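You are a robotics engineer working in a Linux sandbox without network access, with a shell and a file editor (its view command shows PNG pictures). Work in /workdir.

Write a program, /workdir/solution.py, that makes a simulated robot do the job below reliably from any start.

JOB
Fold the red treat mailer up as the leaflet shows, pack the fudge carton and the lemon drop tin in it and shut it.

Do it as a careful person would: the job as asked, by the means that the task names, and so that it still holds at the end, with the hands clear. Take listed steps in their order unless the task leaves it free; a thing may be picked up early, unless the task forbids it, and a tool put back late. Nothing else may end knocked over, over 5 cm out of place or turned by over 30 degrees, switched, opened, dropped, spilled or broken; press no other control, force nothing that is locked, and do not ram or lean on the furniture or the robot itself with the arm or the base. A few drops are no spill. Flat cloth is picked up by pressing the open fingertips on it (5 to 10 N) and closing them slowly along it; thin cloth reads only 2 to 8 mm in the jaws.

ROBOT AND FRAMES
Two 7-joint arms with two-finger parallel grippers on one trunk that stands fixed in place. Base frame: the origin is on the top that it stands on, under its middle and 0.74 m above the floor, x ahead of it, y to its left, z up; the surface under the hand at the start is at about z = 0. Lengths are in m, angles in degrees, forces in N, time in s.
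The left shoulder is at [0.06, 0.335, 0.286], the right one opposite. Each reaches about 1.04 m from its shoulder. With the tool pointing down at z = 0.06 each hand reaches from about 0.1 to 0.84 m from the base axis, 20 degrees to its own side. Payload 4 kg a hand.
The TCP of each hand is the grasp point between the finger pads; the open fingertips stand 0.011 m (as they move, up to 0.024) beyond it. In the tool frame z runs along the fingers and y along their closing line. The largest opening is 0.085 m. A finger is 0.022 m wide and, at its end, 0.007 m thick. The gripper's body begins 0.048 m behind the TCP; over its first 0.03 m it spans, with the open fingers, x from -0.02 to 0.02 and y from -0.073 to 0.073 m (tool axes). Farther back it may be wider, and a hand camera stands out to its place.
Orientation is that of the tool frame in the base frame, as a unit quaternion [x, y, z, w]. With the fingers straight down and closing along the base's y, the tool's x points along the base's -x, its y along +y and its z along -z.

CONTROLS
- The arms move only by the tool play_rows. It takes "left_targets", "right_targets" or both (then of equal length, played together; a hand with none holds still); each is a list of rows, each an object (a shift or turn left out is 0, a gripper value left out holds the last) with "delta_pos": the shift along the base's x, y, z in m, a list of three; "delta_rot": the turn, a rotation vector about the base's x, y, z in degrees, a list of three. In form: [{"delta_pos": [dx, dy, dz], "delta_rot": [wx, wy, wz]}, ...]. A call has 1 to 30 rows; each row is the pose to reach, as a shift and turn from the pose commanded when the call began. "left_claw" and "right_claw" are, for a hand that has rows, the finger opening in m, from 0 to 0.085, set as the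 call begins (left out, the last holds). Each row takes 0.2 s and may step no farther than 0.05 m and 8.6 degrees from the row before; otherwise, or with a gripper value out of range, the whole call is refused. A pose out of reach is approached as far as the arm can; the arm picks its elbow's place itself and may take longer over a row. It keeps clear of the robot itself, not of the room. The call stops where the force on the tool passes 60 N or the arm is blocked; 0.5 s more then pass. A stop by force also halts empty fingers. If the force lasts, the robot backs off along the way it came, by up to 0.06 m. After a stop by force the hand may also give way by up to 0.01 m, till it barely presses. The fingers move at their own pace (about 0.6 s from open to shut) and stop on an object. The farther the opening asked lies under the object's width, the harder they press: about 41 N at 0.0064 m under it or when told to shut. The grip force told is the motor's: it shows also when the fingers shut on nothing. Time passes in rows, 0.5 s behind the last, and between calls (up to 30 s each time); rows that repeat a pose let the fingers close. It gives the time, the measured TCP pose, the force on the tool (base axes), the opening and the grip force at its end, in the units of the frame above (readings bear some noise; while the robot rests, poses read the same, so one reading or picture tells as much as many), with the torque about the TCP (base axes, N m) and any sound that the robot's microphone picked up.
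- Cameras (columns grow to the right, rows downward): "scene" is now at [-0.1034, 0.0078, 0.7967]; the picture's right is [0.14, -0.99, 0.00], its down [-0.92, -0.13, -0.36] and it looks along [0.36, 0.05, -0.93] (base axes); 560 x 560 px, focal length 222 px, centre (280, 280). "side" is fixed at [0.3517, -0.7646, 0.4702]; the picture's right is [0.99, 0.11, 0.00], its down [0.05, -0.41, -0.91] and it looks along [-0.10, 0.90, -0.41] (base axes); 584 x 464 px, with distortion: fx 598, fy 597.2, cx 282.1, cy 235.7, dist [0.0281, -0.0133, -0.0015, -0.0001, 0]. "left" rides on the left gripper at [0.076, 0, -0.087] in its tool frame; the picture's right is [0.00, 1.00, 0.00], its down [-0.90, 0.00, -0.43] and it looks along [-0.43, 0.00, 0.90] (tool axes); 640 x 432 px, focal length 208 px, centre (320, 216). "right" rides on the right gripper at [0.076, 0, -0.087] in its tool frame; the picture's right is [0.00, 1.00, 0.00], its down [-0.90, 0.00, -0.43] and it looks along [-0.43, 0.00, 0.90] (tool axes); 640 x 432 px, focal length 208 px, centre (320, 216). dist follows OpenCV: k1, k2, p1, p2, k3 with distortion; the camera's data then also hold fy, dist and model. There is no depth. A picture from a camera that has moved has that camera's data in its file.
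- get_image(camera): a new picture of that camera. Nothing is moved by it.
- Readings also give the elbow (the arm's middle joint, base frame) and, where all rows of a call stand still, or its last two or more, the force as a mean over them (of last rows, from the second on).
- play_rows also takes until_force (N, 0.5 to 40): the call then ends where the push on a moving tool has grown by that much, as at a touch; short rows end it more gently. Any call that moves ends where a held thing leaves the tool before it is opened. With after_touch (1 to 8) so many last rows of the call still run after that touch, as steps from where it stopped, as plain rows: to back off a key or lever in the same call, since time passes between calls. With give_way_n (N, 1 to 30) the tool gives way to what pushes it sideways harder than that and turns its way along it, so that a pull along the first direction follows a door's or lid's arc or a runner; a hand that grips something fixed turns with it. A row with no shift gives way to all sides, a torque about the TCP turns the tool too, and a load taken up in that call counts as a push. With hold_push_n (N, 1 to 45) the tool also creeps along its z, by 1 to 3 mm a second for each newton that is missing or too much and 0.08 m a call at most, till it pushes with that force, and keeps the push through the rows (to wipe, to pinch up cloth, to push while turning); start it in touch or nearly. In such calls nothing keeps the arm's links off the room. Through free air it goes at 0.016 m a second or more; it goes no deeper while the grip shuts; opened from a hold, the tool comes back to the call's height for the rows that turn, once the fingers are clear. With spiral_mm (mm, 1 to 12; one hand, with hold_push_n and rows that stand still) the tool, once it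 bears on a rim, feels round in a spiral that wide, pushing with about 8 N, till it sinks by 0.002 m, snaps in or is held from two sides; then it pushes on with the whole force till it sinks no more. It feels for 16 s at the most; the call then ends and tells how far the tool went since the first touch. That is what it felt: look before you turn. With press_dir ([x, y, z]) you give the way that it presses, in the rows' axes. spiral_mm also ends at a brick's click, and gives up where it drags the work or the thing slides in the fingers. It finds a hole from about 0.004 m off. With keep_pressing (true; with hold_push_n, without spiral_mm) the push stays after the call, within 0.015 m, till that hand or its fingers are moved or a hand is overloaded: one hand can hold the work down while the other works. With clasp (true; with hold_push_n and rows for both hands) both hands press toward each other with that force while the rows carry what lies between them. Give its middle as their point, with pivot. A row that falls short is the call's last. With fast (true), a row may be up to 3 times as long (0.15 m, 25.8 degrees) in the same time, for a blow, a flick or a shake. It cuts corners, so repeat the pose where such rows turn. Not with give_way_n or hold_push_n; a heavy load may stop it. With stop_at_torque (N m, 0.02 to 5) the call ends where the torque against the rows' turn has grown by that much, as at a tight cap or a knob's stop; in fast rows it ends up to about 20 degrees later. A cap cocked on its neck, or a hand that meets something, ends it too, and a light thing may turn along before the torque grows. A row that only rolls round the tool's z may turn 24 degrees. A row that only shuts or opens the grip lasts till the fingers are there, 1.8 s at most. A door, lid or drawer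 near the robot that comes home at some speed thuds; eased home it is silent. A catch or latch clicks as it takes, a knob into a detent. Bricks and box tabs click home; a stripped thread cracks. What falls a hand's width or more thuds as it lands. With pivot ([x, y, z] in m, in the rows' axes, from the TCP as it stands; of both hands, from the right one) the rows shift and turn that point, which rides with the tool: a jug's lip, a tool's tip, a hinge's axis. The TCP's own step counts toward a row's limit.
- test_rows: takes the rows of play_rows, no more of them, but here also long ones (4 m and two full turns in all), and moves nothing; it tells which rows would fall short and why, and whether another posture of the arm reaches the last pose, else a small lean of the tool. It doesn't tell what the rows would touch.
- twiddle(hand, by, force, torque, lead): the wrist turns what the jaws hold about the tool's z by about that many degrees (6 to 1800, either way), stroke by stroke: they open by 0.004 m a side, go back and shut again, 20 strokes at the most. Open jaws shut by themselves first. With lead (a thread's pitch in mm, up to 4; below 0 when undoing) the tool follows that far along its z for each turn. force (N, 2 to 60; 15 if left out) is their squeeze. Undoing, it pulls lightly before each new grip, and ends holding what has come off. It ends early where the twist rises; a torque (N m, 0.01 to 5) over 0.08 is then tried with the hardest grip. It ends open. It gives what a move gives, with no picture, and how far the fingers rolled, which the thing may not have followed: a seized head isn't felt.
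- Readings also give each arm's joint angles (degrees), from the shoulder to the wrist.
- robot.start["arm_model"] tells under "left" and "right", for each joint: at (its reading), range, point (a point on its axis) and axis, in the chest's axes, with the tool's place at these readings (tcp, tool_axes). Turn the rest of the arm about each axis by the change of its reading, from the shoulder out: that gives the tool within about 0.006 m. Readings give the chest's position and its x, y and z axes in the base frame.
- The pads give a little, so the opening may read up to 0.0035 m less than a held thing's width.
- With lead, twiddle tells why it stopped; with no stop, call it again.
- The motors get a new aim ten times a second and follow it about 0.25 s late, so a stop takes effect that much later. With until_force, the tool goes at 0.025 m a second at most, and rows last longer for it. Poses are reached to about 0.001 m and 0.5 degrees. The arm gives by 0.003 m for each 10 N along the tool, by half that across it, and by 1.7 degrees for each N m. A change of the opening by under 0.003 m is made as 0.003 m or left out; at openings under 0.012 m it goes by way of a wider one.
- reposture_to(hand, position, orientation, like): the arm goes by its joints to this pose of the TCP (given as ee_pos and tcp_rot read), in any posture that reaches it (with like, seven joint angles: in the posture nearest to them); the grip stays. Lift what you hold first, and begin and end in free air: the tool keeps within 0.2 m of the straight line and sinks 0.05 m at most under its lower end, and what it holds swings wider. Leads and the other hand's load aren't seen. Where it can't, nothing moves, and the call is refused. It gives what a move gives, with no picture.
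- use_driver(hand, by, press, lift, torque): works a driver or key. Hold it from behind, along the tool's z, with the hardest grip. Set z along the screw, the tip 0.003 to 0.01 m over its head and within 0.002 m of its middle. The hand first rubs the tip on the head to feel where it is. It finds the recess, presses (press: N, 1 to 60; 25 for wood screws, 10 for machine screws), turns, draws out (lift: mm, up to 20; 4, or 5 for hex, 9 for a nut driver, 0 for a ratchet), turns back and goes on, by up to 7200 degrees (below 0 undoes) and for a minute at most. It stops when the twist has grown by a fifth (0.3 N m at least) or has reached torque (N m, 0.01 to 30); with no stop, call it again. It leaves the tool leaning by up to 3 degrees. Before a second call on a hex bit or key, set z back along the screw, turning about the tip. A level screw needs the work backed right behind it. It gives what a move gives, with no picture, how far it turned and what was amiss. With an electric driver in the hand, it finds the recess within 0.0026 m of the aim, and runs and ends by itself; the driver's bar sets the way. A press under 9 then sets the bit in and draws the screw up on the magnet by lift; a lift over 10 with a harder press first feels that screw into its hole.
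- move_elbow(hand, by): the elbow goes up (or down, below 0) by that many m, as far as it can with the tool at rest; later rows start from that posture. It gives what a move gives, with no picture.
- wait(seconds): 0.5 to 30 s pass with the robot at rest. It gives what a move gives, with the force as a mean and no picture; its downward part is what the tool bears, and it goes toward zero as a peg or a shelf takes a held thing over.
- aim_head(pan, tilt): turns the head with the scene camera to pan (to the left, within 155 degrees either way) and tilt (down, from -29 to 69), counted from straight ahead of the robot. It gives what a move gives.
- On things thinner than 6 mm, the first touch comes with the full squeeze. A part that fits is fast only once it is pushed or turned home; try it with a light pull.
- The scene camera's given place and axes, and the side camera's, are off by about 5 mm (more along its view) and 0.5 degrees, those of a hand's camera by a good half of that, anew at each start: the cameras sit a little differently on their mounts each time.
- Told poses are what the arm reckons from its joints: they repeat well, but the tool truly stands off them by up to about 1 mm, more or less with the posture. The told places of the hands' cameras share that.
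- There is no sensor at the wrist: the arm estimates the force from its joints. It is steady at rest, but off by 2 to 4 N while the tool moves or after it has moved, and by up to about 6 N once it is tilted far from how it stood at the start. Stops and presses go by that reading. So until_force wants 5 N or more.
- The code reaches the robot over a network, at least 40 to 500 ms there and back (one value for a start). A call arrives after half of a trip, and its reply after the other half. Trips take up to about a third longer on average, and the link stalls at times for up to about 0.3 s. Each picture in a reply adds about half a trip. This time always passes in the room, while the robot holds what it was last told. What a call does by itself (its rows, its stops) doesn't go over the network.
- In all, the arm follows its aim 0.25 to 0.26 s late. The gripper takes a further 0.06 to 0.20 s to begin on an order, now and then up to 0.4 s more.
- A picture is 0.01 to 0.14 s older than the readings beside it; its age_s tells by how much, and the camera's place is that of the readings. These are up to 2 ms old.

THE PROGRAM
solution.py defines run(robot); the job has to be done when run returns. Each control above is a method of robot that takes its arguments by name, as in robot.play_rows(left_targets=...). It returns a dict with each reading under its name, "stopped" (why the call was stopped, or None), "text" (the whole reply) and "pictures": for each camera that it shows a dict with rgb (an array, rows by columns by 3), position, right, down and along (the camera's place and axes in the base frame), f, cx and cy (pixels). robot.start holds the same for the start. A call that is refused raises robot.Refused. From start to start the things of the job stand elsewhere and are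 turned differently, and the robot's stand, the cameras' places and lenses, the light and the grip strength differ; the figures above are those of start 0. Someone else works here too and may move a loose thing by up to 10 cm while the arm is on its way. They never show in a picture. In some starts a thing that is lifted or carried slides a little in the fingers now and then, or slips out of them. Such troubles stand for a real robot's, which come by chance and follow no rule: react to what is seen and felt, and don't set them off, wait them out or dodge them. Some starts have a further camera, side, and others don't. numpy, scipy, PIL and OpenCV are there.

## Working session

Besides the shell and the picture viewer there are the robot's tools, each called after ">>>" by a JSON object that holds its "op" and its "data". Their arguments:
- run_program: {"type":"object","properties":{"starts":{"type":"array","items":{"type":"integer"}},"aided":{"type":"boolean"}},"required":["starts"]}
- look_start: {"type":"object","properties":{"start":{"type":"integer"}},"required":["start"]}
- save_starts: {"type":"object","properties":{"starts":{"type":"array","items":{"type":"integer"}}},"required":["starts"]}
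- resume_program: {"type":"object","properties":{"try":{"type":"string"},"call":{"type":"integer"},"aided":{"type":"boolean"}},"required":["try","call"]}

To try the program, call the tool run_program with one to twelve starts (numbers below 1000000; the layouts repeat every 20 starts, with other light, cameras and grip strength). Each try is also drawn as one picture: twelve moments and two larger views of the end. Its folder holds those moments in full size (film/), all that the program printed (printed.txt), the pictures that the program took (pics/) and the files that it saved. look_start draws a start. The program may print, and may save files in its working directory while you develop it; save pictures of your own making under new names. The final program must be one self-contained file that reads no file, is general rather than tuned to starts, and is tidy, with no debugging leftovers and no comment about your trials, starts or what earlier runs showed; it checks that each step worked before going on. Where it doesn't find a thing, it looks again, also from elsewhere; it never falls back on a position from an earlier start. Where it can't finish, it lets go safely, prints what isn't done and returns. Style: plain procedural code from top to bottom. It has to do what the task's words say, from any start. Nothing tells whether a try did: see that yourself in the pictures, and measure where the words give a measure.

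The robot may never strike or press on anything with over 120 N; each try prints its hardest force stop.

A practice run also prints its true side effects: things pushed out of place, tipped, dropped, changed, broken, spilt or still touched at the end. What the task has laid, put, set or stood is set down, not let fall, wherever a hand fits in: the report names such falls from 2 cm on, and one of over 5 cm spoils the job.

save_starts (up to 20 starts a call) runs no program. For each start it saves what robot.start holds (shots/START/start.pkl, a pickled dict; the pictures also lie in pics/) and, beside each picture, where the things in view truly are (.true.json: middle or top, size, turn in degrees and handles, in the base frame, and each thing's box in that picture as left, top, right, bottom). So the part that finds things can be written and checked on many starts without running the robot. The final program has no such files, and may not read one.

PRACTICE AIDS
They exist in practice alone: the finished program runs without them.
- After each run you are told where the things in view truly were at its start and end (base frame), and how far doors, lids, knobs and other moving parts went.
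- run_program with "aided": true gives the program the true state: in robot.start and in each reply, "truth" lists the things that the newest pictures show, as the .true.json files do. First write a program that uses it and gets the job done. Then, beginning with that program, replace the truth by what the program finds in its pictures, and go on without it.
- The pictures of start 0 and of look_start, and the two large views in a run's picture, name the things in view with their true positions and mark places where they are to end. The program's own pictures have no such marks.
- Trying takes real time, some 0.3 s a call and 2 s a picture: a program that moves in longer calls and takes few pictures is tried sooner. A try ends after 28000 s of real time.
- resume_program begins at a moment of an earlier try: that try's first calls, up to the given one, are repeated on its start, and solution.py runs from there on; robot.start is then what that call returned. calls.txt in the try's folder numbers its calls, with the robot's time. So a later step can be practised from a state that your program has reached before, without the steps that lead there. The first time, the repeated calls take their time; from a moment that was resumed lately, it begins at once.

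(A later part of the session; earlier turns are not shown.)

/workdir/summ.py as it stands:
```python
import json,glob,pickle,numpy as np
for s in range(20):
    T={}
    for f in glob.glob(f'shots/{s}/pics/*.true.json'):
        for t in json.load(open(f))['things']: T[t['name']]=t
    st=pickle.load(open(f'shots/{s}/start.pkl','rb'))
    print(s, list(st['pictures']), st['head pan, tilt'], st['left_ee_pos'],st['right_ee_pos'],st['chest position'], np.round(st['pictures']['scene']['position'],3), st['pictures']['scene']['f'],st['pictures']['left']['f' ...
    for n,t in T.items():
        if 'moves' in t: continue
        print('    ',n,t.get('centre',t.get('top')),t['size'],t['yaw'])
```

```bash
cd /workdir && cat dev/p2_place.py dev/p3_fold.py dev/dbg.py
```

```text
# ---------------------------------------------------------------- bringing the flat blank into place

WALLS_POSE = np.array([285.0, -105.0, 0.0])     # lid to the left: front and back wall face the two arms
SIDES_POSE = np.array([340.0, 0.0, -90.0])      # lid ahead: the two side walls face the two arms
TURNING_SPOT = np.array([282.0, 8.0])           # the blank can make a full turn about here
BLANK_MIDDLE = np.array([0.0, 39.0])            # middle of the smallest circle round the blank
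ROBOT_FEET = np.array([[35.0, 0.0], [60.0, 330.0], [60.0, -330.0]])
SHOULDERS = {"left": np.array([60.0, 335.0, 286.0]), "right": np.array([60.0, -335.0, 286.0])}
# Pairs of inside corners of the blank's outline: a fingertip in each, and it cannot get away.
CAGES = [np.array(pair) for side in (1.0, -1.0) for pair in (
    [(137 * side, 53), (-137 * side, -53)], [(82 * side, 202), (-137 * side, -53)])]


def room_for(hand, poses):
    """Least margin to the robot's feet, the elbow's fold and the wrist's stops, up to the first pose without any."""
    margins = []
    for pose in poses:
        parts = pose[:3] + orientation(pose).apply([(0, 0, -60), (0, 55, -60), (0, -55, -60), (85, 0, -100),
                                                    (-25, 0, -100), (0, 0, -310)])
        margin = min(np.linalg.norm(parts[:5, None, :2] - ROBOT_FEET, axis=2).min() - 62,
                     np.linalg.norm(parts[5] - SHOULDERS[hand]) - 258, 150 - abs(pose[3] - TURN_FROM[hand] - 180))
        if margin < 0:
            break
        margins.append(margin)
    return np.array(margins)


def blank_way(start):
    """Poses of the blank on its way: to the turning spot, round, and on to where the walls are folded."""
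    start = np.r_[start[:2], wrap(start[2])]
    knots = [start]
    if abs(start[2]) > 12:
        knots += [np.r_[TURNING_SPOT - turned(BLANK_MIDDLE, yaw), yaw]
                  for yaw in np.linspace(start[2], 0, int(abs(start[2]) / 6) + 2)]
    knots.append(WALLS_POSE)
    way = [start]
    for a, b in zip(knots, knots[1:]):
        count = int(max(np.linalg.norm(b[:2] - a[:2]) / 22, abs(b[2] - a[2]) / 6)) + 1
        way += [a + (b - a) * (i + 1) / count for i in range(count)]
    return way


def nook_pose(hand, grip, box, gap=0.0, z=0.0):
    """Shut fingers leaning into an inside corner of the blank, 'gap' clear of both its edges."""
    corner, quarter, lean = grip
    out = np.sign(corner)
    nose = -np.round([out @ unit(quarter), out @ unit(quarter - 90)]) * (11, 7)
    pose = at(hand, (*(corner + out * (gap + 0.5)), z), quarter, -out * lean, nose=nose, frame=box)
    pose[3] = quarter + box[2]
    return pose


def best_cage(way):
    """The pair of corners, and the hands' turns in them, that takes the blank farthest along its way."""
    options = []
    for pair in CAGES + [pair[::-1] for pair in CAGES]:
        across = np.degrees(np.arctan2(*(pair[0] - pair[1])[::-1]))
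        usable = way[:np.argmin([abs(wrap(box[2] + across - 90)) < 82 for box in way] + [False])]
        if len(usable) < 2:
            continue
        best = {}
        for hand, corner in zip(HANDS, pair):
            scores = []
            first = int(round((TURN_FROM[hand] - way[0][2]) / 90)) * 90
            for lean, cost in (((9, 9), 0), ((18, 1), 100), ((1, 18), 100)):
                for quarter in range(first, first + 361, 90):
                    grip = corner, quarter, lean
                    margins = room_for(hand, (nook_pose(hand, grip, box) for box in usable))
                    scores.append((len(margins), np.minimum(margins, 60).sum() / max(len(margins), 1) - cost, grip))
            best[hand] = max(scores, key=lambda score: score[:2])
        options.append((min(best[hand][0] for hand in HANDS), sum(best[hand][1] for hand in HANDS),
                        {hand: best[hand][2] for hand in HANDS}))
    reach, _, grips = max(options, key=lambda option: option[:2], default=(0, 0, None))
    if reach < 2:
        raise GiveUp("the hands cannot get at the blank's corners")
    return way[:reach], grips


def shove_blank():
    """Cage the blank between two fingertips on the table and take it as far along its way as they can."""
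    way, grips = best_cage(blank_way(state["box"]))

    def both(box, gap, z):
        return {hand: nook_pose(hand, grips[hand], box, gap, z) for hand in HANDS}
    fly({hand: over(hand, pose, 90) for hand, pose in both(way[0], 10, 15).items()}, jaws=dict.fromkeys(HANDS, 0))
    note("cage", len(way), str({h: (*g[0].astype(int).tolist(), *g[1:]) for h, g in grips.items()}), way[-1])
    steps = [both(way[0], 10, z) for z in (7, 1, -1.2)] + [both(way[0], gap, -1.2) for gap in (6, 2, 2)]
    steps += [both(box, 2, -1.2) for box in way[1:]] + [both(way[-1], gap, -1.2) for gap in (2, 1, 0.5, 0.5, 4, 6)]
    steps += [both(way[-1], 6, z) for z in (10, 50)]
    if not play({hand: [step[hand] for step in steps] for hand in HANDS}, {}):
        raise GiveUp("the blank does not slide: %s" % state["reading"]["stopped"])
    state["box"] = way[-1]
    note("shoved", err())
    fly({hand: [pose] for hand, pose in both(way[-1], 6, 70).items()})
# ---------------------------------------------------------------- folding

def flap_pose(hand, hinge, out, corner, lean, turn):
    """Shut fingers behind a flap, their leading corner at (outward, up) from the flap's hinge."""
    nose = -11.0 if abs(wrap(turn - out)) < 90 else 11.0
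    return at(hand, np.r_[hinge + corner[0] * unit(out), corner[1]], turn, lean * unit(out), nose=(nose, 0))


def hold_pose(hand, spot, turn, lean, jaws=85.0):
    """Spread fingertips on the flat card, the hand leaning toward its camera side."""
    return at(hand, (*spot, CARD), turn, lean * unit(turn), jaws=jaws, nose=(11 * np.sign(lean), 0))


def behind_flap(hand, hinge, out, length, angle, overlap, lean, turn):
    """Pose in which the fingers bear a flap at this angle, reaching 'overlap' past its free edge."""
    edge = length * unit(angle) + CARD / 2 * unit(angle - 90) + (0, CARD / 2)
    return flap_pose(hand, hinge, out, edge - overlap * unit(max(angle, 90 - lean)), lean, turn)


def peel(hand, hinge, out, length, turn, to=36.0):
    """Lift a flat flap by friction: a steady push on its cut edge while the fingertips rise along its arc."""
    inward = np.r_[-unit(out + state["box"][2]), 0.0]
    for push in (14, 14, 16, 16, 18, 18):
        fly({hand: [flap_pose(hand, hinge, out, (length + 6, 6), 0, turn)]}, 120.0)
        go(hand, [flap_pose(hand, hinge, out, (length + 6, -0.3), 0, turn)], 30.0)
        start = flap_pose(hand, hinge, out, (length - 1, -0.3), 0, turn)
        arc = [start + np.r_[inward * length * (1 - unit(a)[0]) + (0, 0, length * unit(a)[1]), 0, 0, 0]
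               for a in np.r_[1, 3, np.linspace(7, to, int(to / 5))]]
        play({hand: [start] * 9 + arc}, {}, hold_push_n=push, press_dir=inward.tolist())
        held = force(hand) @ inward < -6.5
        note("peel", err(hand), held)
        state["pose"][hand] = measured(hand)
        fly({hand: [flap_pose(hand, hinge, out, (length + 9, length * unit(to)[1] + 3), 0, turn)]}, 100.0)
        if held:
            return
    raise GiveUp("a flap does not come off the table")


def swing_up(hand, hinge, out, length, turn, to, pause):
    """Get the fingers under a peeled flap, carry it to an angle and hold it there for the crease to set."""
    def pose(angle):
        return behind_flap(hand, hinge, out, length, angle, np.interp(angle, [12, 35], [8, 11]),
                           np.interp(angle, [12, 35], [5, 25]), turn)
    go(hand, [flap_pose(hand, hinge, out, (length + 8, 4), 5, turn)], 120.0)
    way = [pose(a) for a in np.linspace(12, to, int(to / 8))]
    go(hand, way, 50.0, pause=pause)
    note("swung", hand, force(hand))
    return way[::-1]


def fold_front_wall():
    hinge = np.array([50.0, -51.4])
    hold = hold_pose("left", (25, 10), 90, 25)
    fly({"left": over("left", raised(hold, 20), 60),
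         "right": over("right", flap_pose("right", hinge, -90, (70, 20), 0, -90), 110)},
        jaws={"left": 85, "right": 0})
    press("left", hold, 34)
    peel("right", hinge, -90, 58, -90)
    back = swing_up("right", hinge, -90, 58, -90, 137, 5.0)
    fly({"right": back[1:9:2] + [flap_pose("right", hinge, -90, (45, 60), 20, -90)]}, 120.0)
    note("front wall")


def fold_back_wall():
    # Raise the tuck flap to serve as a handle.
    hinge = np.array([45.0, 209.1])
    hold = hold_pose("right", (20, 165), -90, 30)
    fly({"left": [raised(state["pose"]["left"], 60), flap_pose("left", hinge, 90, (64, 70), 0, 90),
                  flap_pose("left", hinge, 90, (64, 20), 0, 90)]}, jaws={"left": 0})
    fly({"right": over("right", raised(hold, 20), 110)}, jaws={"right": 85})
    press("right", hold, 34)
    peel("left", hinge, 90, 52, 90)
    back = swing_up("left", hinge, 90, 52, 90, 105, 0.4)
    fly({"left": back[1:6:2] + [flap_pose("left", hinge, 90, (50, 70), 10, 90)]}, 120.0)
    note("tuck")
    hold = hold_pose("right", (36, 5), -90, 30)
    fly({"right": over("right", raised(hold, 20), 65)})
    press("right", hold, 30)
    fly({"left": [at("left", (-30, 222, 66), 0, jaws=0), at("left", (-30, 222, 20), 0)]}, jaws={"left": 85})
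    go("left", [at("left", (-30, 209.1, 20), 0)], 40.0, jaws=0, pause=0.8)
    note("gripped", opening("left"))

    # Draw lid and back wall upright by it.
    def drawn(angle):
        crease = np.array([51.4, CARD / 2]) + np.interp(angle, [0, 30], [157.7, 157.0]) * unit(angle)
        tilt = np.interp(angle, [0, 45, 96], [90, 94, 103])
        y, z = crease + 18.5 * unit(tilt)
        return at("left", (-30, y, z), 0, (0, 90 - tilt))
    go("left", [drawn(a) for a in np.linspace(0, 96, 15)], 110.0, pause=2.0)
    note("drawn", force("left"), force("right"))
    go("left", [drawn(a) for a in np.linspace(90, 56, 6)], 150.0)
    set_jaws("left", 85)
    side = hold_pose("right", (193, 0), 0, 0, jaws=70)
    fly({"left": [raised(state["pose"]["left"], 60), at("left", (55, 250, 220), 90, (0, 20))],
         "right": over("right", raised(side, 20), 110)}, jaws={"right": 70})
    note("let go")

    # Push the wall on from behind, past upright, so that it springs back to nearly upright.
    press("right", side, 28)
    hinge = np.array([60.0, 51.4])
    fly({"left": [flap_pose("left", hinge, 90, (190, 90), 40, 90), flap_pose("left", hinge, 90, (125, 30), 54, 90)]},
        jaws={"left": 0})
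    way = [behind_flap("left", hinge, 90, 58, a, 11, np.interp(a, [80, 137], [54, 35]), 90)
           for a in np.linspace(45, 138, 12)]
    go("left", way, 70.0, pause=5.0)
    note("swung", force("left"))
    fly({"left": way[-3:3:-2] + [flap_pose("left", hinge, 90, (95, 70), 45, 90)]}, 120.0)
    note("back wall")


def turn_box(goal):
    """Slide the box to another pose by its front wall."""
    def grip(box, z=36.0, y=-51.4):
        pose = at("right", (25, y, z), 180, frame=box)
        pose[3] = 180 + box[2]
        return pose
    start = state["box"]
    fly({"left": [raised(state["pose"]["left"], 30), np.array([330.0, 230.0, 230.0, 45.0, 0.0, 0.0])],
         "right": over("right", grip(start, 75, -58), 120)}, jaws={"right": 45})
    go("right", [grip(start, 36, -56)], 100.0)
    go("right", [grip(start)], 30.0, jaws=0, pause=0.6)
    if opening("right") < 1:
        raise GiveUp("the front wall is not in the fingers")
    go("right", [grip(start + (goal - start) * t) for t in np.linspace(0, 1, 12)[1:]], 120.0)
    state["box"] = goal
    set_jaws("right", 45)
    fly({"right": [grip(goal, 85)]})
    note("turned")


def worker(side):
    """The hand that works on that end of the box (+1 or -1 along its x), and the one that holds the floor."""
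    return HANDS[::-side]


def hold_floor(side):
    """The far hand comes down on the floor while the near one gets out to its end of the box."""
    hand, holder = worker(side)
    hold = hold_pose(holder, (-48 * side, -8), 90 + 90 * side, 12, jaws=30)
    fly({hand: over(hand, at(hand, (175 * side, -40, 100), 90 - 90 * side, (20 * side, 0)), 125),
         holder: over(holder, raised(hold, 25), 110)}, jaws={hand: 0, holder: 30})
    press(holder, hold, 34)


def ear_pose(side, end, angle, clear=0.0, z=22.0):
    """Shut fingers on the outer face of an ear that is folded by this angle; end is -1 at the front wall."""
    mirror = np.array([side, -end])
    along, normal = unit(angle), unit(angle - 90)
    tip = np.array([90.0, -57.0]) + 36 * along + (np.abs(normal) @ (11, 7) + CARD / 2 + clear) * normal
    lean = (np.interp(angle, [10, 90], [38, 14]), np.interp(angle, [0, 70], [0, -24])) if end > 0 else (14, 0)
    return at(worker(side)[0], (*(tip * mirror), z), 90 - 90 * side, (lean[0] * side, lean[1]))


def fold_ears(side):
    """Sweep each ear round, well past square, so that it springs back to about square."""
    hand = worker(side)[0]
    for end in (-1, 1):
        start = ear_pose(side, end, 0, 16)
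        outside = start + np.r_[turned((45 * side, 0), state["box"][2]), 0, 0, 0, 0]
        fly({hand: over(hand, outside, 100) + [start]})
        go(hand, [ear_pose(side, end, angle) for angle in np.linspace(0, 160, 14)], 70.0, pause=1.6)
        note("ear", err(hand))
        fly({hand: [ear_pose(side, end, 135), raised(ear_pose(side, end, 125), 55),
                    at(hand, (175 * side, -20, 90), 90 - 90 * side, (25 * side, 0))]}, 150.0)
    note("ears")


def roll_side(side):
    """Raise the outer wall, roll the inner wall over the ears and pinch the two together until the tab clicks."""
    hand, out, jaws = worker(side)[0], 90 - 90 * side, 36.0
    hinge = np.array([154.6 * side, -27.0])
    fly({hand: over(hand, flap_pose(hand, hinge, out, (68, 20), 0, out), 70)})
    peel(hand, hinge, out, 59.2, out, to=44.0)

    def pose(x, z, lean, aside, width=jaws):
        """x, z: the inner face of the inner fingertip."""
        return at(hand, (x * side, -14, z), 90, (lean * side, -aside), jaws=width, nose=(0, -side * width / 2))
    fly({hand: [pose(240, 35, 0, 0), pose(232, 4, 0, 0)]}, jaws={hand: jaws})
    go(hand, [pose(*knot) for knot in ROLL], 70.0)
    note("rolled", err(hand))
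    go(hand, [pose(82, 14, 0, 14, 16), pose(85, 14, 0, 14, 10)], 25.0, jaws=0, pause=1.0)
    note("pinched", opening(hand), err(hand))
    set_jaws(hand, 26)
    fly({hand: [raised(state["pose"][hand], 70)]})
    note("side")


ROLL = [(212, 4, 0, 0), (205, 25, 10, 0), (185, 52, 22, 0), (155, 66, 30, 0), (125, 68, 30, 3), (95, 68, 30, 8),
        (66, 66, 28, 12), (62, 48, 14, 14), (60, 30, 4, 14), (60, 16, 0, 14)]
# ---- development only
SHORT = {"front wall": "fw", "back wall": "bw", "lid": "lid", "tuck flap": "tf"}
def true_now(cams=("side",)):
    seen = {}
    for c in cams:
        for t in state["robot"].get_image(camera=c).get("truth") or []:
            n = t["name"].replace("red treat mailer ", "")
            seen[SHORT.get(n, "".join(w[0] for w in n.split()) if "now" in t and " " in n else n)] = t
    return seen
def note(what, *vals):
    r = state["reading"]
    s = " ".join(str(np.round(v, 1)) if not isinstance(v, (str, bool, np.bool_)) else str(v) for v in vals)
    if "touch" in vars(state["robot"]) or what in LOOK:
        T = true_now(LOOK.get(what, ("side",))); m = T.get("red treat mailer")
        if m:
            d = turned(1000 * np.array(m["centre"][:2]) - state["box"][:2], -state["box"][2])
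            s += " | off %.1f %.1f %.1f tilt %d" % (*d, wrap(m["yaw"] - state["box"][2]), m["tilt"])
        s += " " + " ".join("%s=%.0f" % (n, t["now"]) for n, t in sorted(T.items()) if abs(t.get("now", 0)) > 1.5)
    if "touch" in vars(state["robot"]):
        s += "\n      touch " + " ".join("%s~%s:%.0f" % (a.replace("left_", "L").replace("right_", "R"), b, f) for (a, b), f in state["robot"].touch.items() if f > .5 and not ("pad" in a and b in ("floor", "table", "fw", "tf", "bw", "lid"))); state["robot"].touch.clear()
    else:
        s += " | elb L%s R%s q7 %d %d" % (np.round(np.array(r["left_elbow"][1:]) * 100).astype(int), np.round(np.array(r["right_elbow"][1:]) * 100).astype(int), r["left_joint angles"][6], r["right_joint angles"][6])
    print("%4.0f %s %s" % (r["time_s"], what, s.replace("\n      touch ", " || ")))
def true_box(cams=("scene",)):
    m = true_now(cams)["red treat mailer"]
    state["box"] = np.array([1000 * m["centre"][0], 1000 * m["centre"][1], m["yaw"]])
def begin(robot):
    state.update(robot=robot if "touch" in vars(robot) else trace(robot), reading=robot.start, pose={})
    for h in HANDS: state["pose"][h] = measured(h)
    if "touch" in vars(robot):
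        for h in HANDS: state["pose"][h][3] = -180 if h == "left" else 180
LOOK = {}
def err(*hands):
    return " ".join("%s d%s z%.1f F%s" % (h[0].upper(), np.round((measured(h) - state["pose"][h])[:3], 1), measured(h)[2], np.round(force(h)).astype(int)) for h in hands or HANDS)
def trace(robot):
    real = robot.play_rows
    def call(**k):
        r = real(**k)
        if r["stopped"] or "sound" in r["text"].lower(): print("     >", (r["stopped"] or "")[:70], *[l[:90] for l in r["text"].split("\n") if "sound" in l.lower()])
        return r
    class Proxy:
        def __getattr__(s, n): return call if n == "play_rows" else getattr(robot, n)
    return Proxy()
```

```bash
cd /workdir && cat dev/mock.py dev/sim.py t.py
```

```text
"""Local stand-in: floating grippers + hinged card. Same call API as the robot (no arms, no pictures)."""
import numpy as np, mujoco, cv2
from scipy.spatial.transform import Rotation as Ro
from PIL import Image
HT=1.55
def mir(P): return [(-x,y) for x,y in P]
def rect(x0,x1,y0,y1): return [(x0,y0),(x1,y0),(x1,y1),(x0,y1)]
EAR=[(90,54),(133,54),(137,58),(137,91),(114,105.5),(90,107)]
WING=[(82,112),(92,113.5),(103,119),(116,132),(131,154),(131,185),(82,202)]
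PAN={'floor':(None,rect(-93.3,93.3,-51.4,51.4),None,None,0),
 'fw':('floor',rect(-90,90,-109.4,-51.4),(0,-51.4),(-1,0),180),
 'bw':('floor',rect(-90,90,51.4,109.4),(0,51.4),(1,0),180),
 'lid':('bw',rect(-82,82,109.4,209.1),(0,109.4),(1,0),164),
 'tf':('lid',[(-77,209.1),(77,209.1),(77,245),(71,256),(60,261),(-60,261),(-71,256),(-77,245)],(0,209.1),(1,0),154)}
for n,s in (('r',1),('l',-1)):
    f=(lambda P:P) if s>0 else mir
    PAN[n+'be']=('bw',f(EAR),(90*s,0),(0,-s),53)
    PAN[n+'fe']=('fw',f([(x,-y) for x,y in EAR]),(90*s,0),(0,-s),53)
    PAN[n+'lw']=('lid',f(WING),(82*s,0),(0,-s),90)
    PAN[n+'ow']=('floor',f(rect(93.3,151.3,-53,53)),(93.3*s,0),(0,-s),103)
    PAN[n+'wt']=(n+'ow',f(rect(151.3,158,-49,49)),(151.3*s,0),(0,-s),98)
    PAN[n+'iw']=(n+'wt',f([(158,-48.5),(213.8,-45.5),(213.8,45.5),(158,48.5)]),(158*s,0),(0,-s),97)
def v(*a): return ' '.join('%g'%(x/1000) for x in a)
def xml(box,items,mu):
    A='';
    def body(n):
        nonlocal A
        par,P,h,ax,L=PAN[n]
        A+=f'<mesh name="{n}" vertex="{" ".join(v(x,y,z) for x,y in P for z in (-HT,HT))}"/>'
        s=f'<body name="{n}"'+(f' pos="{v(box[0],box[1],HT)}" euler="0 0 {box[2]}"><freejoint name="box"/>' if par is None else f'><joint name="{n}" pos="{v(*h,0)}" axis="{ax[0]} {ax[1]} 0" range="-10 178" stiffness="{.22*L/180}" damping="{.012*L/180}" armature="2e-5"/>')
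        s+=f'<geom name="{n}" type="mesh" mesh="{n}" density="150" friction="{mu}" rgba=".8 .15 .12 1"/>'
        return s+''.join(body(c) for c in PAN if PAN[c][0]==n)+'</body>'
    B=body('floor');ACT='';EQ='';EX=''
    for n in 'rl': EX+=f'<exclude body1="{n}ow" body2="{n}iw"/><exclude body1="floor" body2="{n}iw"/>'
    for h,bit in (('left',2),('right',4)):
        c=f'contype="{bit}" conaffinity="{7-bit}" rgba=".2 .2 .2 1" mass="0.01"'
        def bx(n,x0,x1,y0,y1,h0,h1,e=''): return f'<geom name="{h}_{n}" type="box" pos="{v((x0+x1)/2,(y0+y1)/2,-(h0+h1)/2)}" size="{v(abs(x1-x0)/2,abs(y1-y0)/2,abs(h1-h0)/2)}" {c} {e}/>'
        def hull(n,P,x):
            nonlocal A
            A+=f'<mesh name="{h}_{n}" vertex="{" ".join(v(xx,y,-hh) for y,hh in P for xx in (-x,x))}"/>'
            return f'<geom name="{h}_{n}" type="mesh" mesh="{h}_{n}" {c} friction="0.6"/>'
        B+=f'<body name="{h}_t" mocap="true"><site name="{h}_t"/></body><body name="{h}" gravcomp="1"><joint type="free" name="{h}" damping="0"/><inertial pos="0 0 0" mass="0.5" diaginertia=".004 .004 .004"/><site name="{h}"/>'
        B+=hull('palm',[(-19,49),(19,49),(39,80),(37,100),(-37,100),(-39,80)],12)+f'<geom name="{h}_cyl" type="cylinder" pos="0 0 -.2" size=".038 .1" {c}/>'
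        B+=bx('back',-56,-30,-16,16,85,121)+bx('cam',63,98,-15,15,84,113)+bx('stalk',37,70,-8,8,102,122)+bx('vis',37,76,-46,46,135,166)+f'<geom name="{h}_wrist" type="sphere" pos="0 0 -.309" size=".065" {c}/>'
        for k,s in (('a',1),('b',-1)):
            m=lambda P:[(s*y,hh) for y,hh in P]
            B+=f'<body gravcomp="1"><joint name="{h}{k}3" pos="{v(0,s*30.6,-83.5)}" axis="{s} 0 0" armature="1e-3"/>'+hull('coup'+k,m([(63,37),(73,37),(68,92),(56,92),(54,80)]),17)+hull('drv'+k,m([(30,78),(60,82),(60,93),(30,89)]),7)+'</body>'
            B+=f'<body gravcomp="1"><joint name="{h}{k}1" pos="{v(0,s*13.2,-77.5)}" axis="{s} 0 0" armature="1e-3" damping=".3"/>'+hull('link'+k,m([(46,29),(55,36),(17,82),(9,74)]),19)
            B+=f'<body gravcomp="1"><joint name="{h}{k}2" pos="{v(0,s*50.2,-33.5)}" axis="{s} 0 0" armature="1e-3"/>'+bx('pad'+k,-11,11,s*42.7,s*49.7,-11,26.5,'friction="0.9" priority="1" solref="0.004 1" solimp=".95 .99 .001"')+hull('bk'+k,m([(49.7,-4.5),(54.5,-4.5),(55.5,30),(49.7,30)]),10)+hull('fol'+k,m([(47,27),(55,27),(72,34),(72,44),(47,40)]),13)+'</body></body>'
            EQ+=f'<joint joint1="{h}{k}2" joint2="{h}{k}1" polycoef="0 -1 0 0 0" solref=".004 1" solimp=".99 .999 .001"/><joint joint1="{h}{k}3" joint2="{h}{k}1" polycoef="0 1 0 0 0" solref=".004 1" solimp=".99 .999 .001"/>'
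        EQ+=f'<joint joint1="{h}b1" joint2="{h}a1" polycoef="0 1 0 0 0" solref=".004 1" solimp=".99 .999 .001"/>'
        B+='</body>'
        for i,kp in enumerate((5000,5000,3300,34,34,34)):
            ACT+=f'<position site="{h}" refsite="{h}_t" gear="{" ".join("1" if j==i else "0" for j in range(6))}" kp="{kp}"/>'
        ACT+=f'<position joint="{h}a1" kp="60" forcerange="-4 4"/>'
    (cx,cy,ca),(tx,ty)=items
    B+=f'<body name="carton" pos="{v(cx,cy,9)}" euler="0 0 {ca}"><freejoint/><geom name="carton" type="box" size="{v(47.5,21,9)}" mass=".06" friction="{mu}" rgba=".1 .1 .6 1"/></body><body name="tin" pos="{v(tx,ty,8.5)}"><freejoint/><geom name="tin" type="cylinder" size="{v(25.5,8.5)}" mass=".035" friction="{mu}" rgba=".9 .8 .1 1"/></body>'
    for n in 'rl': EQ+=f'<connect name="{n}tab" body1="{n}iw" body2="floor" anchor="0 0 0" active="false" solref=".01 1"/>'
    return f'<mujoco><option timestep="0.002" integrator="implicitfast" cone="elliptic" impratio="10"/><default><geom solref=".006 1" solimp=".95 .99 .001"/></default><asset>{A}</asset><worldbody><geom name="table" type="plane" size="2 2 1" friction="{mu}"/><geom name="LEAFLET" type="box" size=".002 .5 .16" pos=".621 0 .13" euler="0 35 0" contype="1" conaffinity="6" rgba="1 1 1 1"/><geom name="POST" type="box" size=".05 .025 .045" pos=".025 0 .045" contype="1" conaffinity="6" rgba="1 1 1 1"/>{B}</worldbody><contact>{EX}</contact><equality>{EQ}</equality><actuator>{ACT}</actuator></mujoco>'
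class Refused(Exception): pass
class Robot:
    Refused=Refused
    def __init__(s,box=(285,-105,0),items=((200,-360,0),(400,-360)),mu=0.45,keep=0.58,iso=1.0):
        s.m=m=mujoco.MjModel.from_xml_string(xml(box,items,mu)); s.d=d=mujoco.MjData(m)
        s.J=[n for n in PAN if n!='floor']; s.qa=np.array([m.joint(n).qposadr[0] for n in s.J]); s.mx=np.zeros(len(s.J)); s.keep=keep; s.iso=iso
        s.cmd={};s.w={};s.wc={};s.log=[];s.touch={};s.frames=[]
        for h,y in (('left',.2),('right',-.2)):
            s.cmd[h]=(np.array([.43,y,.3]),Ro.from_quat([0,1,0,0])); a=m.joint(h).qposadr[0]; d.qpos[a:a+7]=[.43,y,.3,0,0,1,0]; s.w[h]=s.wc[h]=.085
            a=m.joint(h).dofadr[0]; m.dof_damping[a:a+6]=[90,90,90,.7,.7,.7]
        s.aim=dict(s.cmd); s.tick(10); s.start=s.read()
    def save(s): return dict(q=s.d.qpos.copy(),t=s.d.time,sp=s.m.qpos_spring.copy(),mx=s.mx.copy(),cmd=dict(s.cmd),w=dict(s.w),eq=s.d.eq_active.copy(),ed=s.m.eq_data.copy())
    def load(s,z):
        s.d.qpos[:]=z['q'];s.d.time=z['t'];s.m.qpos_spring[:]=z['sp'];s.mx=z['mx'].copy();s.cmd=dict(z['cmd']);s.aim=dict(s.cmd);s.w=dict(z['w']);s.wc=dict(s.w);s.d.eq_active[:]=z['eq'];s.m.eq_data[:]=z['ed'];s.tick(1);s.start=s.read()
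    def ang(s): return dict(zip(s.J,np.degrees(s.d.qpos[s.qa])))
    def tick(s,n=1):
        m,d=s.m,s.d
        for _ in range(n):
            for i,h in enumerate(('left','right')):
                d.mocap_pos[i]=s.aim[h][0]; d.mocap_quat[i]=np.roll(s.aim[h][1].as_quat(),1)
                s.wc[h]+=np.clip(s.w[h]-s.wc[h],-.003,.003)
                d.ctrl[7*i+6]=np.arcsin(37/57.5)-np.arcsin((s.wc[h]*500-5.7-(2 if s.wc[h]<.001 else 0))/57.5)
            mujoco.mj_step(m,d,10)
            q=np.degrees(d.qpos[s.qa]);q0=np.degrees(m.qpos_spring[s.qa]); s.mx=np.maximum(s.mx,q)
            e=q-q0; lim=9+(1-s.keep)*np.where(e>0,np.maximum(q,s.mx*s.iso),s.mx*s.iso)
            q0+=np.sign(e)*(np.maximum(abs(e)-lim,0)+np.maximum(np.minimum(abs(e),lim)-.82*lim,0)*.02/2.5); m.qpos_spring[s.qa]=np.radians(q0)
            for k,sg in (('r',1),('l',-1)):
                E=m.equality(k+'tab').id
                if not d.eq_active[E] and q[s.J.index(k+'iw')]>50:
                    b=d.body(k+'iw');f=d.body('floor');p=f.xmat.reshape(3,3).T@(b.xpos+b.xmat.reshape(3,3)@[sg*.2138,0,0]-f.xpos)
                    if abs(p[0]-sg*.0866)<.0015 and p[2]<.0045: m.eq_data[E][:6]=[sg*.2138,0,0,sg*.0866,0,.0022]; d.eq_active[E]=1; s.sound='a click'
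            for i in range(d.ncon):
                a,b=m.geom(d.contact[i].geom1).name,m.geom(d.contact[i].geom2).name
                if '_' in a+b:
                    f=np.zeros(6);mujoco.mj_contactForce(m,d,i,f);k=tuple(sorted((a,b),key=lambda n:'_' not in n))
                    if f[0]>.05: s.touch[k]=max(s.touch.get(k,0),f[0])
    sound=None
    def pose(s,h): b=s.d.body(h); return b.xpos.copy(),Ro.from_quat(np.roll(b.xquat,-1))
    def force(s,h):
        i=7*(h=='right'); return -s.aim[h][1].apply(s.d.actuator_force[i:i+3])
    def read(s,stopped=None):
        r=dict(stopped=stopped,time_s=s.d.time,text='sound: '+s.sound if s.sound else '',pictures={},truth=s.truth()); s.sound=None
        for h in s.cmd:
            p,R=s.pose(h); a=s.d.joint(h+'a1').qpos[0]
            r.update({h+'_ee_pos':list(p),h+'_tcp_rot':list(R.as_quat()),h+'_force':list(s.force(h)),h+'_gripper_width':max(0,(57.5*np.sin(np.arcsin(37/57.5)-a)+5.7)/500),h+'_grasp_force':abs(s.d.actuator_force[7*(h=='right')+6])*10,h+'_elbow':[0.2,0.0,0.6],h+'_joint angles':[0]*7})
        return r
    def truth(s):
        T=[]
        for n,b in (('red treat mailer','floor'),('fudge carton','carton'),('lemon drop tin','tin')):
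            b=s.d.body(b);M=b.xmat.reshape(3,3);T.append(dict(name=n,centre=list(np.round(b.xpos,4)),yaw=round(np.degrees(np.arctan2(M[1,0],M[0,0])),1),tilt=round(np.degrees(np.arccos(min(1,M[2,2]))))))
        return T+[dict(name=n,now=a) for n,a in s.ang().items()]
    def get_image(s,camera): return dict(stopped=None,text='',pictures={},truth=s.truth())
    def aim_head(s,**k): return s.read()
    def wait(s,seconds): s.tick(int(seconds*50)+20); return s.read()
    def play_rows(s,left_targets=None,right_targets=None,left_claw=None,right_claw=None,until_force=None,hold_push_n=None,press_dir=None,fast=False):
        T={h:t for h,t in (('left',left_targets),('right',right_targets)) if t}
        for h,w in (('left',left_claw),('right',right_claw)):
            if w is not None: assert h in T and 0<=w<=.085; s.w[h]=w
        P={h:[s.cmd[h]]+[(s.cmd[h][0]+r['delta_pos'],Ro.from_rotvec(r['delta_rot'],degrees=True)*s.cmd[h][1]) for r in T[h]] for h in T}
        n=len(next(iter(T.values()))); assert 1<=n<=30 and all(len(t)==n for t in T.values())
        for h in T:
            for a,b in zip(P[h],P[h][1:]):
                assert np.linalg.norm(a[0]-b[0])<=.05 and np.degrees((b[1]*a[1].inv()).magnitude())<=8.6,'row too long'
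                w=1000*b[0]+b[1].apply([0,0,-310]);dd=np.linalg.norm(w-(60,335 if h=='left' else -335,286))
                if dd<260: k=(h+'_wrist','HOLE');s.touch[k]=max(s.touch.get(k,0),261-dd)
                if abs(w[1])>355: k=(h+'_wrist','WIDE');s.touch[k]=max(s.touch.get(k,0),abs(w[1])-354)
            P[h]+=[P[h][-1]]*3
        off=np.zeros(3);F0={h:s.force(h) for h in T};stop=None
        for i in range(n+3):
            k=10 if not until_force else max(10,int(max(np.linalg.norm(P[h][i+1][0]-P[h][i][0]) for h in T)/.0005))
            for j in range(k):
                for h in T:
                    (p0,R0),(p1,R1)=P[h][i:i+2];t=(j+1)/k
                    if hold_push_n: off+=np.array(press_dir)*np.clip((hold_push_n+s.force(h)@press_dir)*.002,-.016,.016)*.02
                    s.aim[h]=(p0+(p1-p0)*t+off,Ro.from_rotvec((R1*R0.inv()).as_rotvec()*t)*R0)
                s.tick()
                for h in T:
                    if np.linalg.norm(s.force(h))>60: stop='force'
                    if until_force and np.linalg.norm(s.force(h)-F0[h])>until_force: stop='touch'
                if stop: break
            if stop: break
            if s.film and i%s.film==s.film-1: s.snap()
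        for h in T: s.cmd[h]=s.aim[h]=(s.pose(h)[0],s.aim[h][1]) if stop else s.aim[h]
        s.tick(10); return s.read(stop)
    film=0; view=(-90,15)
    def snap(s,label=''):
        m,d=s.m,s.d;f=d.body('floor');M=f.xmat.reshape(3,3);yaw=np.arctan2(M[1,0],M[0,0]);az,el=np.radians(s.view[:2]);az+=yaw
        e=np.array([np.cos(az)*np.cos(el),np.sin(az)*np.cos(el),np.sin(el)]);r=np.array([-np.sin(az),np.cos(az),0]);u=np.cross(e,r);sc=s.view[2] if len(s.view)>2 else 1.0
        c=np.array([*f.xpos[:2],.085/sc])+(M@np.array(s.view[3])/1000 if len(s.view)>3 else 0);im=np.full((260,380,3),235,np.uint8);L=[]
        for g in range(3,m.ngeom):
            t=m.geom_type[g];z=m.geom_size[g]
            if t==7: i=m.geom_dataid[g];V=m.mesh_vert[m.mesh_vertadr[i]:m.mesh_vertadr[i]+m.mesh_vertnum[i]]
            elif t==6: V=np.array([(a,b,k) for a in(-1,1) for b in(-1,1) for k in(-1,1)])*z
            elif t==5: V=np.array([(z[0]*np.cos(a),z[0]*np.sin(a),k*z[1]) for a in np.arange(12)*np.pi/6 for k in(-1,1)])
            else: continue
            V=V@d.geom_xmat[g].reshape(3,3).T+d.geom_xpos[g]-c;n=m.geom(g).name
            L.append(((V@e).mean()-(n=='floor'),cv2.convexHull((16*np.c_[190+V@r*1000*sc,130-V@u*1000*sc]).astype(np.int32)),(90,140,220) if n.startswith('left_') else (90,200,120) if n.startswith('right_') else tuple(int(255*x) for x in m.geom_rgba[g][:3])))
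        for _,H,col in sorted(L,key=lambda a:a[0]):
            o=im.copy();cv2.fillConvexPoly(o,H,col,16,4);im=cv2.addWeighted(o,.55,im,.45,0);cv2.polylines(im,[H],True,(0,0,0),1,16,4)
        cv2.putText(im,'%.1f %s'%(d.time,label),(3,12),0,.42,(0,0,0));s.frames.append(im)
    def sheet(s,n=12,cols=4):
        F=[s.frames[i] for i in np.unique(np.linspace(0,len(s.frames)-1,n).astype(int))];F+=[F[0]*0]*(-len(F)%cols)
        Image.fromarray(np.vstack([np.hstack(F[i:i+cols]) for i in range(0,len(F),cols)])).save('v.png')
import sys,pickle,time,glob; sys.path.insert(0,'dev')
from mock import *
def program():
    G={}
    for f in sorted(glob.glob('dev/p[0-9]_*.py'))+['dev/dbg.py']: exec(compile(open(f).read(),f,'exec'),G)
    return G
def stage(code,load=None,save=None,film=0,view=None,n=12,**k):
    G=program();R=Robot(**k);R.film=film
    if view: R.view=view
    if load:
        z=pickle.load(open(f'dev/{load}.pkl','rb'));R.load(z[0])
    G['begin'](R);G['R']=R;G['true_box']()
    if load: G['state']['pose']=z[1]
    t=time.time()
    try: exec(code,G)
    except G['GiveUp'] as e: G['note']('GIVEUP '+str(e))
    if save: pickle.dump((R.save(),G['state']['pose']),open(f'dev/{save}.pkl','wb'))
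    if R.frames: R.sheet(n)
    print('real %.0f s'%(time.time()-t)); return R
exec(open('dev/sim.py').read())
import io,contextlib
with contextlib.redirect_stdout(io.StringIO()) as f: stage('fold_front_wall();fold_back_wall()',save='walls')
print(f.getvalue()[-200:])
stage('''turn_box(SIDES_POSE);true_box()
for s in (1,-1): hold_floor(s);fold_ears(s)''',load='walls',save='ears',film=3,view=(0,89,1,(0,0,0)),n=20)
```

View /workdir/start0/pics/000_scene.png

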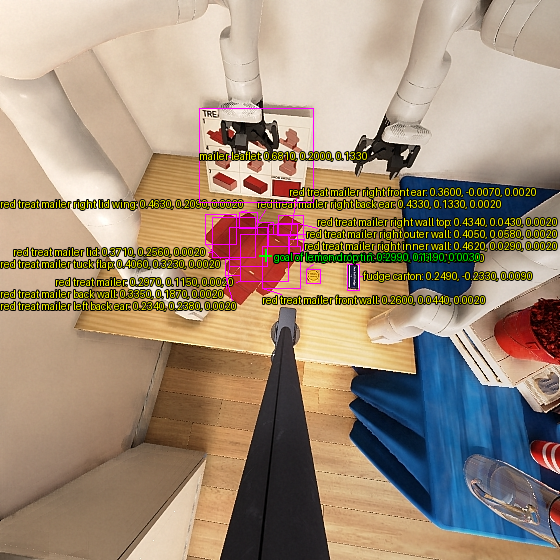

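```bash
cd /workdir && ls runs runs/019_start13 runs/019_start13/pics | head -80; nproc; free -g; python3 summ.py
```

```text
runs:
002_start0
003_start0
004_start10
005_start10
006_start10
007_start10
008_start10
009_start10
010_start10
011_start0
012_start13
013_start13
014_start13
015_start13
016_start13
017_start13
018_start13
019_start13
020_start13

runs/019_start13:
calls.txt
film
film.png
pics
printed.txt
solution.py

runs/019_start13/pics:
009_side.json
009_side.png
011_side.json
011_side.png
020_side.json
020_side.png
026_side.json
026_side.png
028_side.json
028_side.png
029_side.json
029_side.png
039_side.json
039_side.png
045_side.json
045_side.png
051_side.json
051_side.png
053_side.json
053_side.png
060_side.json
060_side.png
063_side.json
063_side.png
068_side.json
068_side.png
075_side.json
075_side.png
077_side.json
077_side.png
2
               total        used        free      shared  buff/cache   available
Mem:               3           0           3           0           0           3
Swap:              0           0           0
0 ['scene', 'right', 'left', 'side'] [7.8, 68.8] [0.4351, 0.1487, 0.3418] [0.4181, -0.1921, 0.3372] [0.0001, 0.0001, 0.2858] [-0.103  0.008  0.797] 222.0 208.5 208.5
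     red treat mailer [0.297, 0.115, 0.002] [0.186, 0.103, 0.003] -28.0
     fudge carton [0.249, -0.233, 0.009] [0.095, 0.042, 0.018] -180.0
     red treat mailer inside [0.299, 0.119, 0.003] [0.142, 0.076] -28.0
     lemon drop tin [0.233, -0.081, 0.009] [0.051, 0.051, 0.017] 96.0
     mailer leaflet [0.681, 0.2, 0.133] [0.42, 0.193, 0.265] -91.0
1 ['scene', 'right', 'left', 'side'] [-10.6, 63.9] [0.3719, -0.0559, 0.34] [0.4623, -0.5937, 0.2551] [-0.0001, 0.0, 0.2858] [-0.098 -0.012  0.802] 279.4 208.5 208.5
     red treat mailer [0.201, -0.024, 0.002] [0.186, 0.103, 0.003] -136.0
     fudge carton [0.197, -0.305, 0.009] [0.095, 0.042, 0.018] -114.0
     red treat mailer inside [0.204, -0.027, 0.003] [0.142, 0.076] -136.0
     lemon drop tin [0.383, -0.338, 0.009] [0.051, 0.051, 0.017] -173.0
     mailer leaflet [0.623, -0.082, 0.133] [0.42, 0.193, 0.265] -84.0
2 ['scene', 'right', 'left', 'side'] [-2.7, 68.8] [0.4427, 0.1246, 0.2622] [0.5012, -0.2087, 0.2469] [0.0002, 0.0001, 0.2859] [-0.103 -0.003  0.797] 215.7 208.5 208.5
     red treat mailer [0.272, -0.136, 0.002] [0.186, 0.103, 0.003] 63.0
     fudge carton [0.098, 0.208, 0.009] [0.095, 0.042, 0.018] 16.0
     red treat mailer inside [0.269, -0.134, 0.003] [0.142, 0.076] 63.0
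     lemon drop tin [0.201, 0.141, 0.009] [0.051, 0.051, 0.017] -149.0
3 ['scene', 'right', 'left', 'side'] [-6.5, 61.9] [0.4998, 0.3228, 0.3004] [0.4424, -0.1281, 0.2838] [0.0001, -0.0001, 0.2858] [-0.094 -0.008  0.804] 274.6 208.5 208.5
     red treat mailer [0.322, 0.154, 0.002] [0.186, 0.103, 0.003] 83.0
     fudge carton [0.222, -0.066, 0.009] [0.095, 0.042, 0.018] -23.0
     red treat mailer inside [0.318, 0.154, 0.003] [0.142, 0.076] 83.0
     lemon drop tin [0.216, -0.198, 0.009] [0.051, 0.051, 0.017] 118.0
     mailer leaflet [0.658, 0.115, 0.133] [0.42, 0.193, 0.265] -82.0
4 ['scene', 'right', 'left', 'side'] [-10.2, 62.9] [0.4533, 0.0776, 0.3346] [0.4531, -0.3005, 0.3309] [0.0, 0.0, 0.286] [-0.096 -0.012  0.803] 237.7 208.5 208.5
     red treat mailer [0.285, -0.172, 0.002] [0.186, 0.103, 0.003] 70.0
     fudge carton [0.381, 0.161, 0.009] [0.095, 0.042, 0.018] 78.0
     red treat mailer inside [0.281, -0.171, 0.003] [0.142, 0.076] 70.0
     lemon drop tin [0.249, 0.097, 0.009] [0.051, 0.051, 0.017] -16.0
5 ['scene', 'right', 'left', 'side'] [-5.2, 56.9] [0.5066, 0.3112, 0.236] [0.5106, -0.1849, 0.2373] [-0.0, 0.0001, 0.2856] [-0.088 -0.007  0.81 ] 228.5 208.5 208.5
     red treat mailer [0.249, 0.139, 0.002] [0.186, 0.103, 0.003] -96.0
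     fudge carton [0.251, -0.114, 0.009] [0.095, 0.042, 0.018] -162.0
     red treat mailer inside [0.253, 0.138, 0.003] [0.142, 0.076] -96.0
     lemon drop tin [0.362, -0.204, 0.009] [0.051, 0.051, 0.017] 10.0
     mailer leaflet [0.699, 0.212, 0.133] [0.42, 0.193, 0.265] -91.0
6 ['scene', 'right', 'left', 'side'] [1.4, 58.1] [0.4766, 0.2612, 0.259] [0.4871, -0.24, 0.3053] [0.0001, -0.0001, 0.2858] [-0.089  0.002  0.809] 261.1 208.5 208.5
     red treat mailer [0.32, 0.131, 0.002] [0.186, 0.103, 0.003] 101.0
     fudge carton [0.194, -0.201, 0.009] [0.095, 0.042, 0.018] -158.0
     red treat mailer inside [0.316, 0.13, 0.003] [0.142, 0.076] 101.0
     lemon drop tin [0.412, -0.16, 0.009] [0.051, 0.051, 0.017] 172.0
     mailer leaflet [0.637, 0.252, 0.133] [0.42, 0.193, 0.265] -74.0
7 ['scene', 'right', 'left', 'side'] [-6.1, 52.8] [0.4116, 0.2048, 0.309] [0.4973, -0.2203, 0.2476] [0.0001, 0.0001, 0.2858] [-0.084 -0.008  0.815] 228.0 208.5 208.5
     red treat mailer [0.375, 0.115, 0.002] [0.186, 0.103, 0.003] 40.0
     fudge carton [0.456, -0.075, 0.009] [0.095, 0.042, 0.018] 88.0
     red treat mailer inside [0.372, 0.118, 0.003] [0.142, 0.076] 40.0
     lemon drop tin [0.208, -0.129, 0.009] [0.051, 0.051, 0.017] -114.0
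     mailer leaflet [0.669, 0.186, 0.133] [0.42, 0.193, 0.265] -95.0
8 ['scene', 'right', 'left', 'side'] [-4.1, 68.8] [0.4043, 0.2202, 0.3386] [0.4459, -0.1138, 0.2605] [0.0002, 0.0002, 0.2857] [-0.103 -0.004  0.797] 261.2 208.5 208.5
     red treat mailer [0.256, 0.175, 0.002] [0.186, 0.103, 0.003] -113.0
     fudge carton [0.435, -0.175, 0.009] [0.095, 0.042, 0.018] 79.0
     red treat mailer inside [0.26, 0.174, 0.003] [0.142, 0.076] -113.0
     lemon drop tin [0.137, -0.165, 0.009] [0.051, 0.051, 0.017] -24.0
     mailer leaflet [0.674, 0.091, 0.133] [0.42, 0.193, 0.265] -93.0
9 ['scene', 'right', 'left', 'side'] [6.3, 60.0] [0.4683, 0.2757, 0.3204] [0.4565, -0.0568, 0.2832] [0.0001, 0.0001, 0.2858] [-0.092  0.008  0.806] 283.5 208.5 208.5
     red treat mailer [0.198, 0.223, 0.002] [0.186, 0.103, 0.003] -93.0
     fudge carton [0.365, -0.12, 0.009] [0.095, 0.042, 0.018] -76.0
     red treat mailer inside [0.202, 0.223, 0.003] [0.142, 0.076] -93.0
     lemon drop tin [0.425, -0.264, 0.009] [0.051, 0.051, 0.017] 50.0
     mailer leaflet [0.677, 0.15, 0.133] [0.42, 0.193, 0.265] -96.0
10 ['scene', 'right', 'left', 'side'] [10.3, 68.1] [0.4622, 0.2861, 0.3349] [0.4345, -0.1519, 0.2789] [0.0, -0.0, 0.2858] [-0.103  0.01   0.797] 238.8 208.5 208.5
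     red treat mailer [0.386, 0.141, 0.002] [0.186, 0.103, 0.003] 106.0
     fudge carton [0.384, -0.13, 0.009] [0.095, 0.042, 0.018] -89.0
     red treat mailer inside [0.382, 0.14, 0.003] [0.142, 0.076] 106.0
     lemon drop tin [0.132, -0.115, 0.009] [0.051, 0.051, 0.017] -180.0
     mailer leaflet [0.638, 0.146, 0.133] [0.42, 0.193, 0.265] -84.0
11 ['scene', 'right', 'left', 'side'] [-6.3, 52.9] [0.4371, 0.1441, 0.3089] [0.4881, -0.2416, 0.2576] [0.0001, -0.0001, 0.2861] [-0.084 -0.008  0.815] 225.9 208.5 208.5
     red treat mailer [0.297, 0.151, 0.002] [0.186, 0.103, 0.003] -168.0
     fudge carton [0.238, -0.227, 0.009] [0.095, 0.042, 0.018] -161.0
     red treat mailer inside [0.298, 0.147, 0.003] [0.142, 0.076] -168.0
     lemon drop tin [0.352, -0.206, 0.009] [0.051, 0.051, 0.017] 160.0
     mailer leaflet [0.67, -0.01, 0.133] [0.42, 0.193, 0.265] -85.0
12 ['scene', 'right', 'left', 'side'] [-8.5, 68.8] [0.4913, 0.2324, 0.2335] [0.5001, -0.2127, 0.2632] [-0.0001, -0.0001, 0.2859] [-0.103 -0.008  0.797] 254.1 208.5 208.5
     red treat mailer [0.291, 0.125, 0.002] [0.186, 0.103, 0.003] -27.0
     fudge carton [0.349, -0.066, 0.009] [0.095, 0.042, 0.018] 177.0
     red treat mailer inside [0.293, 0.128, 0.003] [0.142, 0.076] -27.0
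     lemon drop tin [0.251, -0.192, 0.009] [0.051, 0.051, 0.017] -142.0
     mailer leaflet [0.663, 0.154, 0.133] [0.42, 0.193, 0.265] -94.0
13 ['scene', 'right', 'left', 'side'] [-22.5, 60.1] [0.3726, -0.0557, 0.2519] [0.417, -0.5621, 0.2873] [0.0001, 0.0001, 0.2858] [-0.097 -0.026  0.806] 290.2 208.5 208.5
     red treat mailer [0.36, -0.087, 0.002] [0.186, 0.103, 0.003] -29.0
     fudge carton [0.44, -0.376, 0.009] [0.095, 0.042, 0.018] -93.0
     red treat mailer inside [0.362, -0.084, 0.003] [0.142, 0.076] -29.0
     lemon drop tin [0.256, -0.338, 0.009] [0.051, 0.051, 0.017] -63.0
14 ['scene', 'right', 'left', 'side'] [-37.6, 52.4] [0.4523, -0.0811, 0.2789] [0.5035, -0.5591, 0.2509] [-0.0001, 0.0002, 0.2856] [-0.099 -0.047  0.816] 243.0 208.5 208.5
     red treat mailer [0.362, -0.13, 0.002] [0.186, 0.103, 0.003] 122.0
     fudge carton [0.378, -0.386, 0.009] [0.095, 0.042, 0.018] -95.0
     red treat mailer inside [0.359, -0.132, 0.003] [0.142, 0.076] 122.0
     lemon drop tin [0.223, -0.417, 0.009] [0.051, 0.051, 0.017] 44.0
     mailer leaflet [0.639, -0.118, 0.133] [0.42, 0.193, 0.265] -92.0
15 ['scene', 'right', 'left', 'side'] [7.3, 60.2] [0.5045, 0.2766, 0.3] [0.448, -0.1043, 0.3113] [-0.0, 0.0001, 0.2857] [-0.092  0.009  0.806] 234.4 208.5 208.5
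     red treat mailer [0.331, 0.129, 0.002] [0.186, 0.103, 0.003] -166.0
     fudge carton [0.215, -0.122, 0.009] [0.095, 0.042, 0.018] 36.0
     red treat mailer inside [0.332, 0.125, 0.003] [0.142, 0.076] -166.0
     lemon drop tin [0.554, -0.109, 0.009] [0.051, 0.051, 0.017] -11.0
     mailer leaflet [0.699, 0.175, 0.133] [0.42, 0.193, 0.265] -90.0
16 ['scene', 'right', 'left', 'side'] [-18.9, 62.1] [0.5378, -0.0796, 0.3108] [0.3842, -0.5618, 0.2391] [0.0002, -0.0001, 0.2857] [-0.098 -0.021  0.804] 249.9 208.5 208.5
     red treat mailer [0.238, -0.101, 0.002] [0.186, 0.103, 0.003] -118.0
     fudge carton [0.434, -0.335, 0.009] [0.095, 0.042, 0.018] 150.0
     red treat mailer inside [0.241, -0.103, 0.003] [0.142, 0.076] -118.0
     lemon drop tin [0.207, -0.329, 0.009] [0.051, 0.051, 0.017] 12.0
     mailer leaflet [0.627, -0.093, 0.133] [0.42, 0.193, 0.265] -93.0
17 ['scene', 'right', 'left', 'side'] [-5.8, 59.2] [0.4145, 0.2, 0.3408] [0.4217, -0.1835, 0.3285] [0.0001, -0.0, 0.2857] [-0.091 -0.007  0.807] 245.4 208.5 208.5
     red treat mailer [0.271, 0.098, 0.002] [0.186, 0.103, 0.003] -82.0
     fudge carton [0.256, -0.17, 0.009] [0.095, 0.042, 0.018] -50.0
     red treat mailer inside [0.275, 0.098, 0.003] [0.142, 0.076] -82.0
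     lemon drop tin [0.398, -0.135, 0.009] [0.051, 0.051, 0.017] 88.0
     mailer leaflet [0.692, 0.151, 0.133] [0.42, 0.193, 0.265] -88.0
18 ['scene', 'right', 'left', 'side'] [7.4, 55.9] [0.4693, 0.2734, 0.2373] [0.4352, -0.1487, 0.2848] [0.0001, 0.0001, 0.2859] [-0.088  0.01   0.811] 247.1 208.5 208.5
     red treat mailer [0.546, 0.045, 0.002] [0.186, 0.103, 0.003] 155.0
     fudge carton [0.248, -0.135, 0.009] [0.095, 0.042, 0.018] -148.0
     red treat mailer inside [0.545, 0.042, 0.003] [0.142, 0.076] 155.0
     lemon drop tin [0.225, 0.217, 0.009] [0.051, 0.051, 0.017] 30.0
     mailer leaflet [0.48, -0.33, 0.133] [0.42, 0.193, 0.265] 180.0
19 ['scene', 'right', 'left', 'side'] [5.5, 63.0] [0.5231, 0.3458, 0.2613] [0.4381, -0.14, 0.2737] [0.0, 0.0, 0.2858] [-0.096  0.006  0.803] 229.7 208.5 208.5
     red treat mailer [0.181, 0.139, 0.002] [0.186, 0.103, 0.003] -87.0
     fudge carton [0.377, -0.255, 0.009] [0.095, 0.042, 0.018] -32.0
     red treat mailer inside [0.185, 0.139, 0.003] [0.142, 0.076] -87.0
     lemon drop tin [0.5, 0.014, 0.009] [0.051, 0.051, 0.017] -55.0
     mailer leaflet [0.684, 0.238, 0.133] [0.42, 0.193, 0.265] -93.0
```

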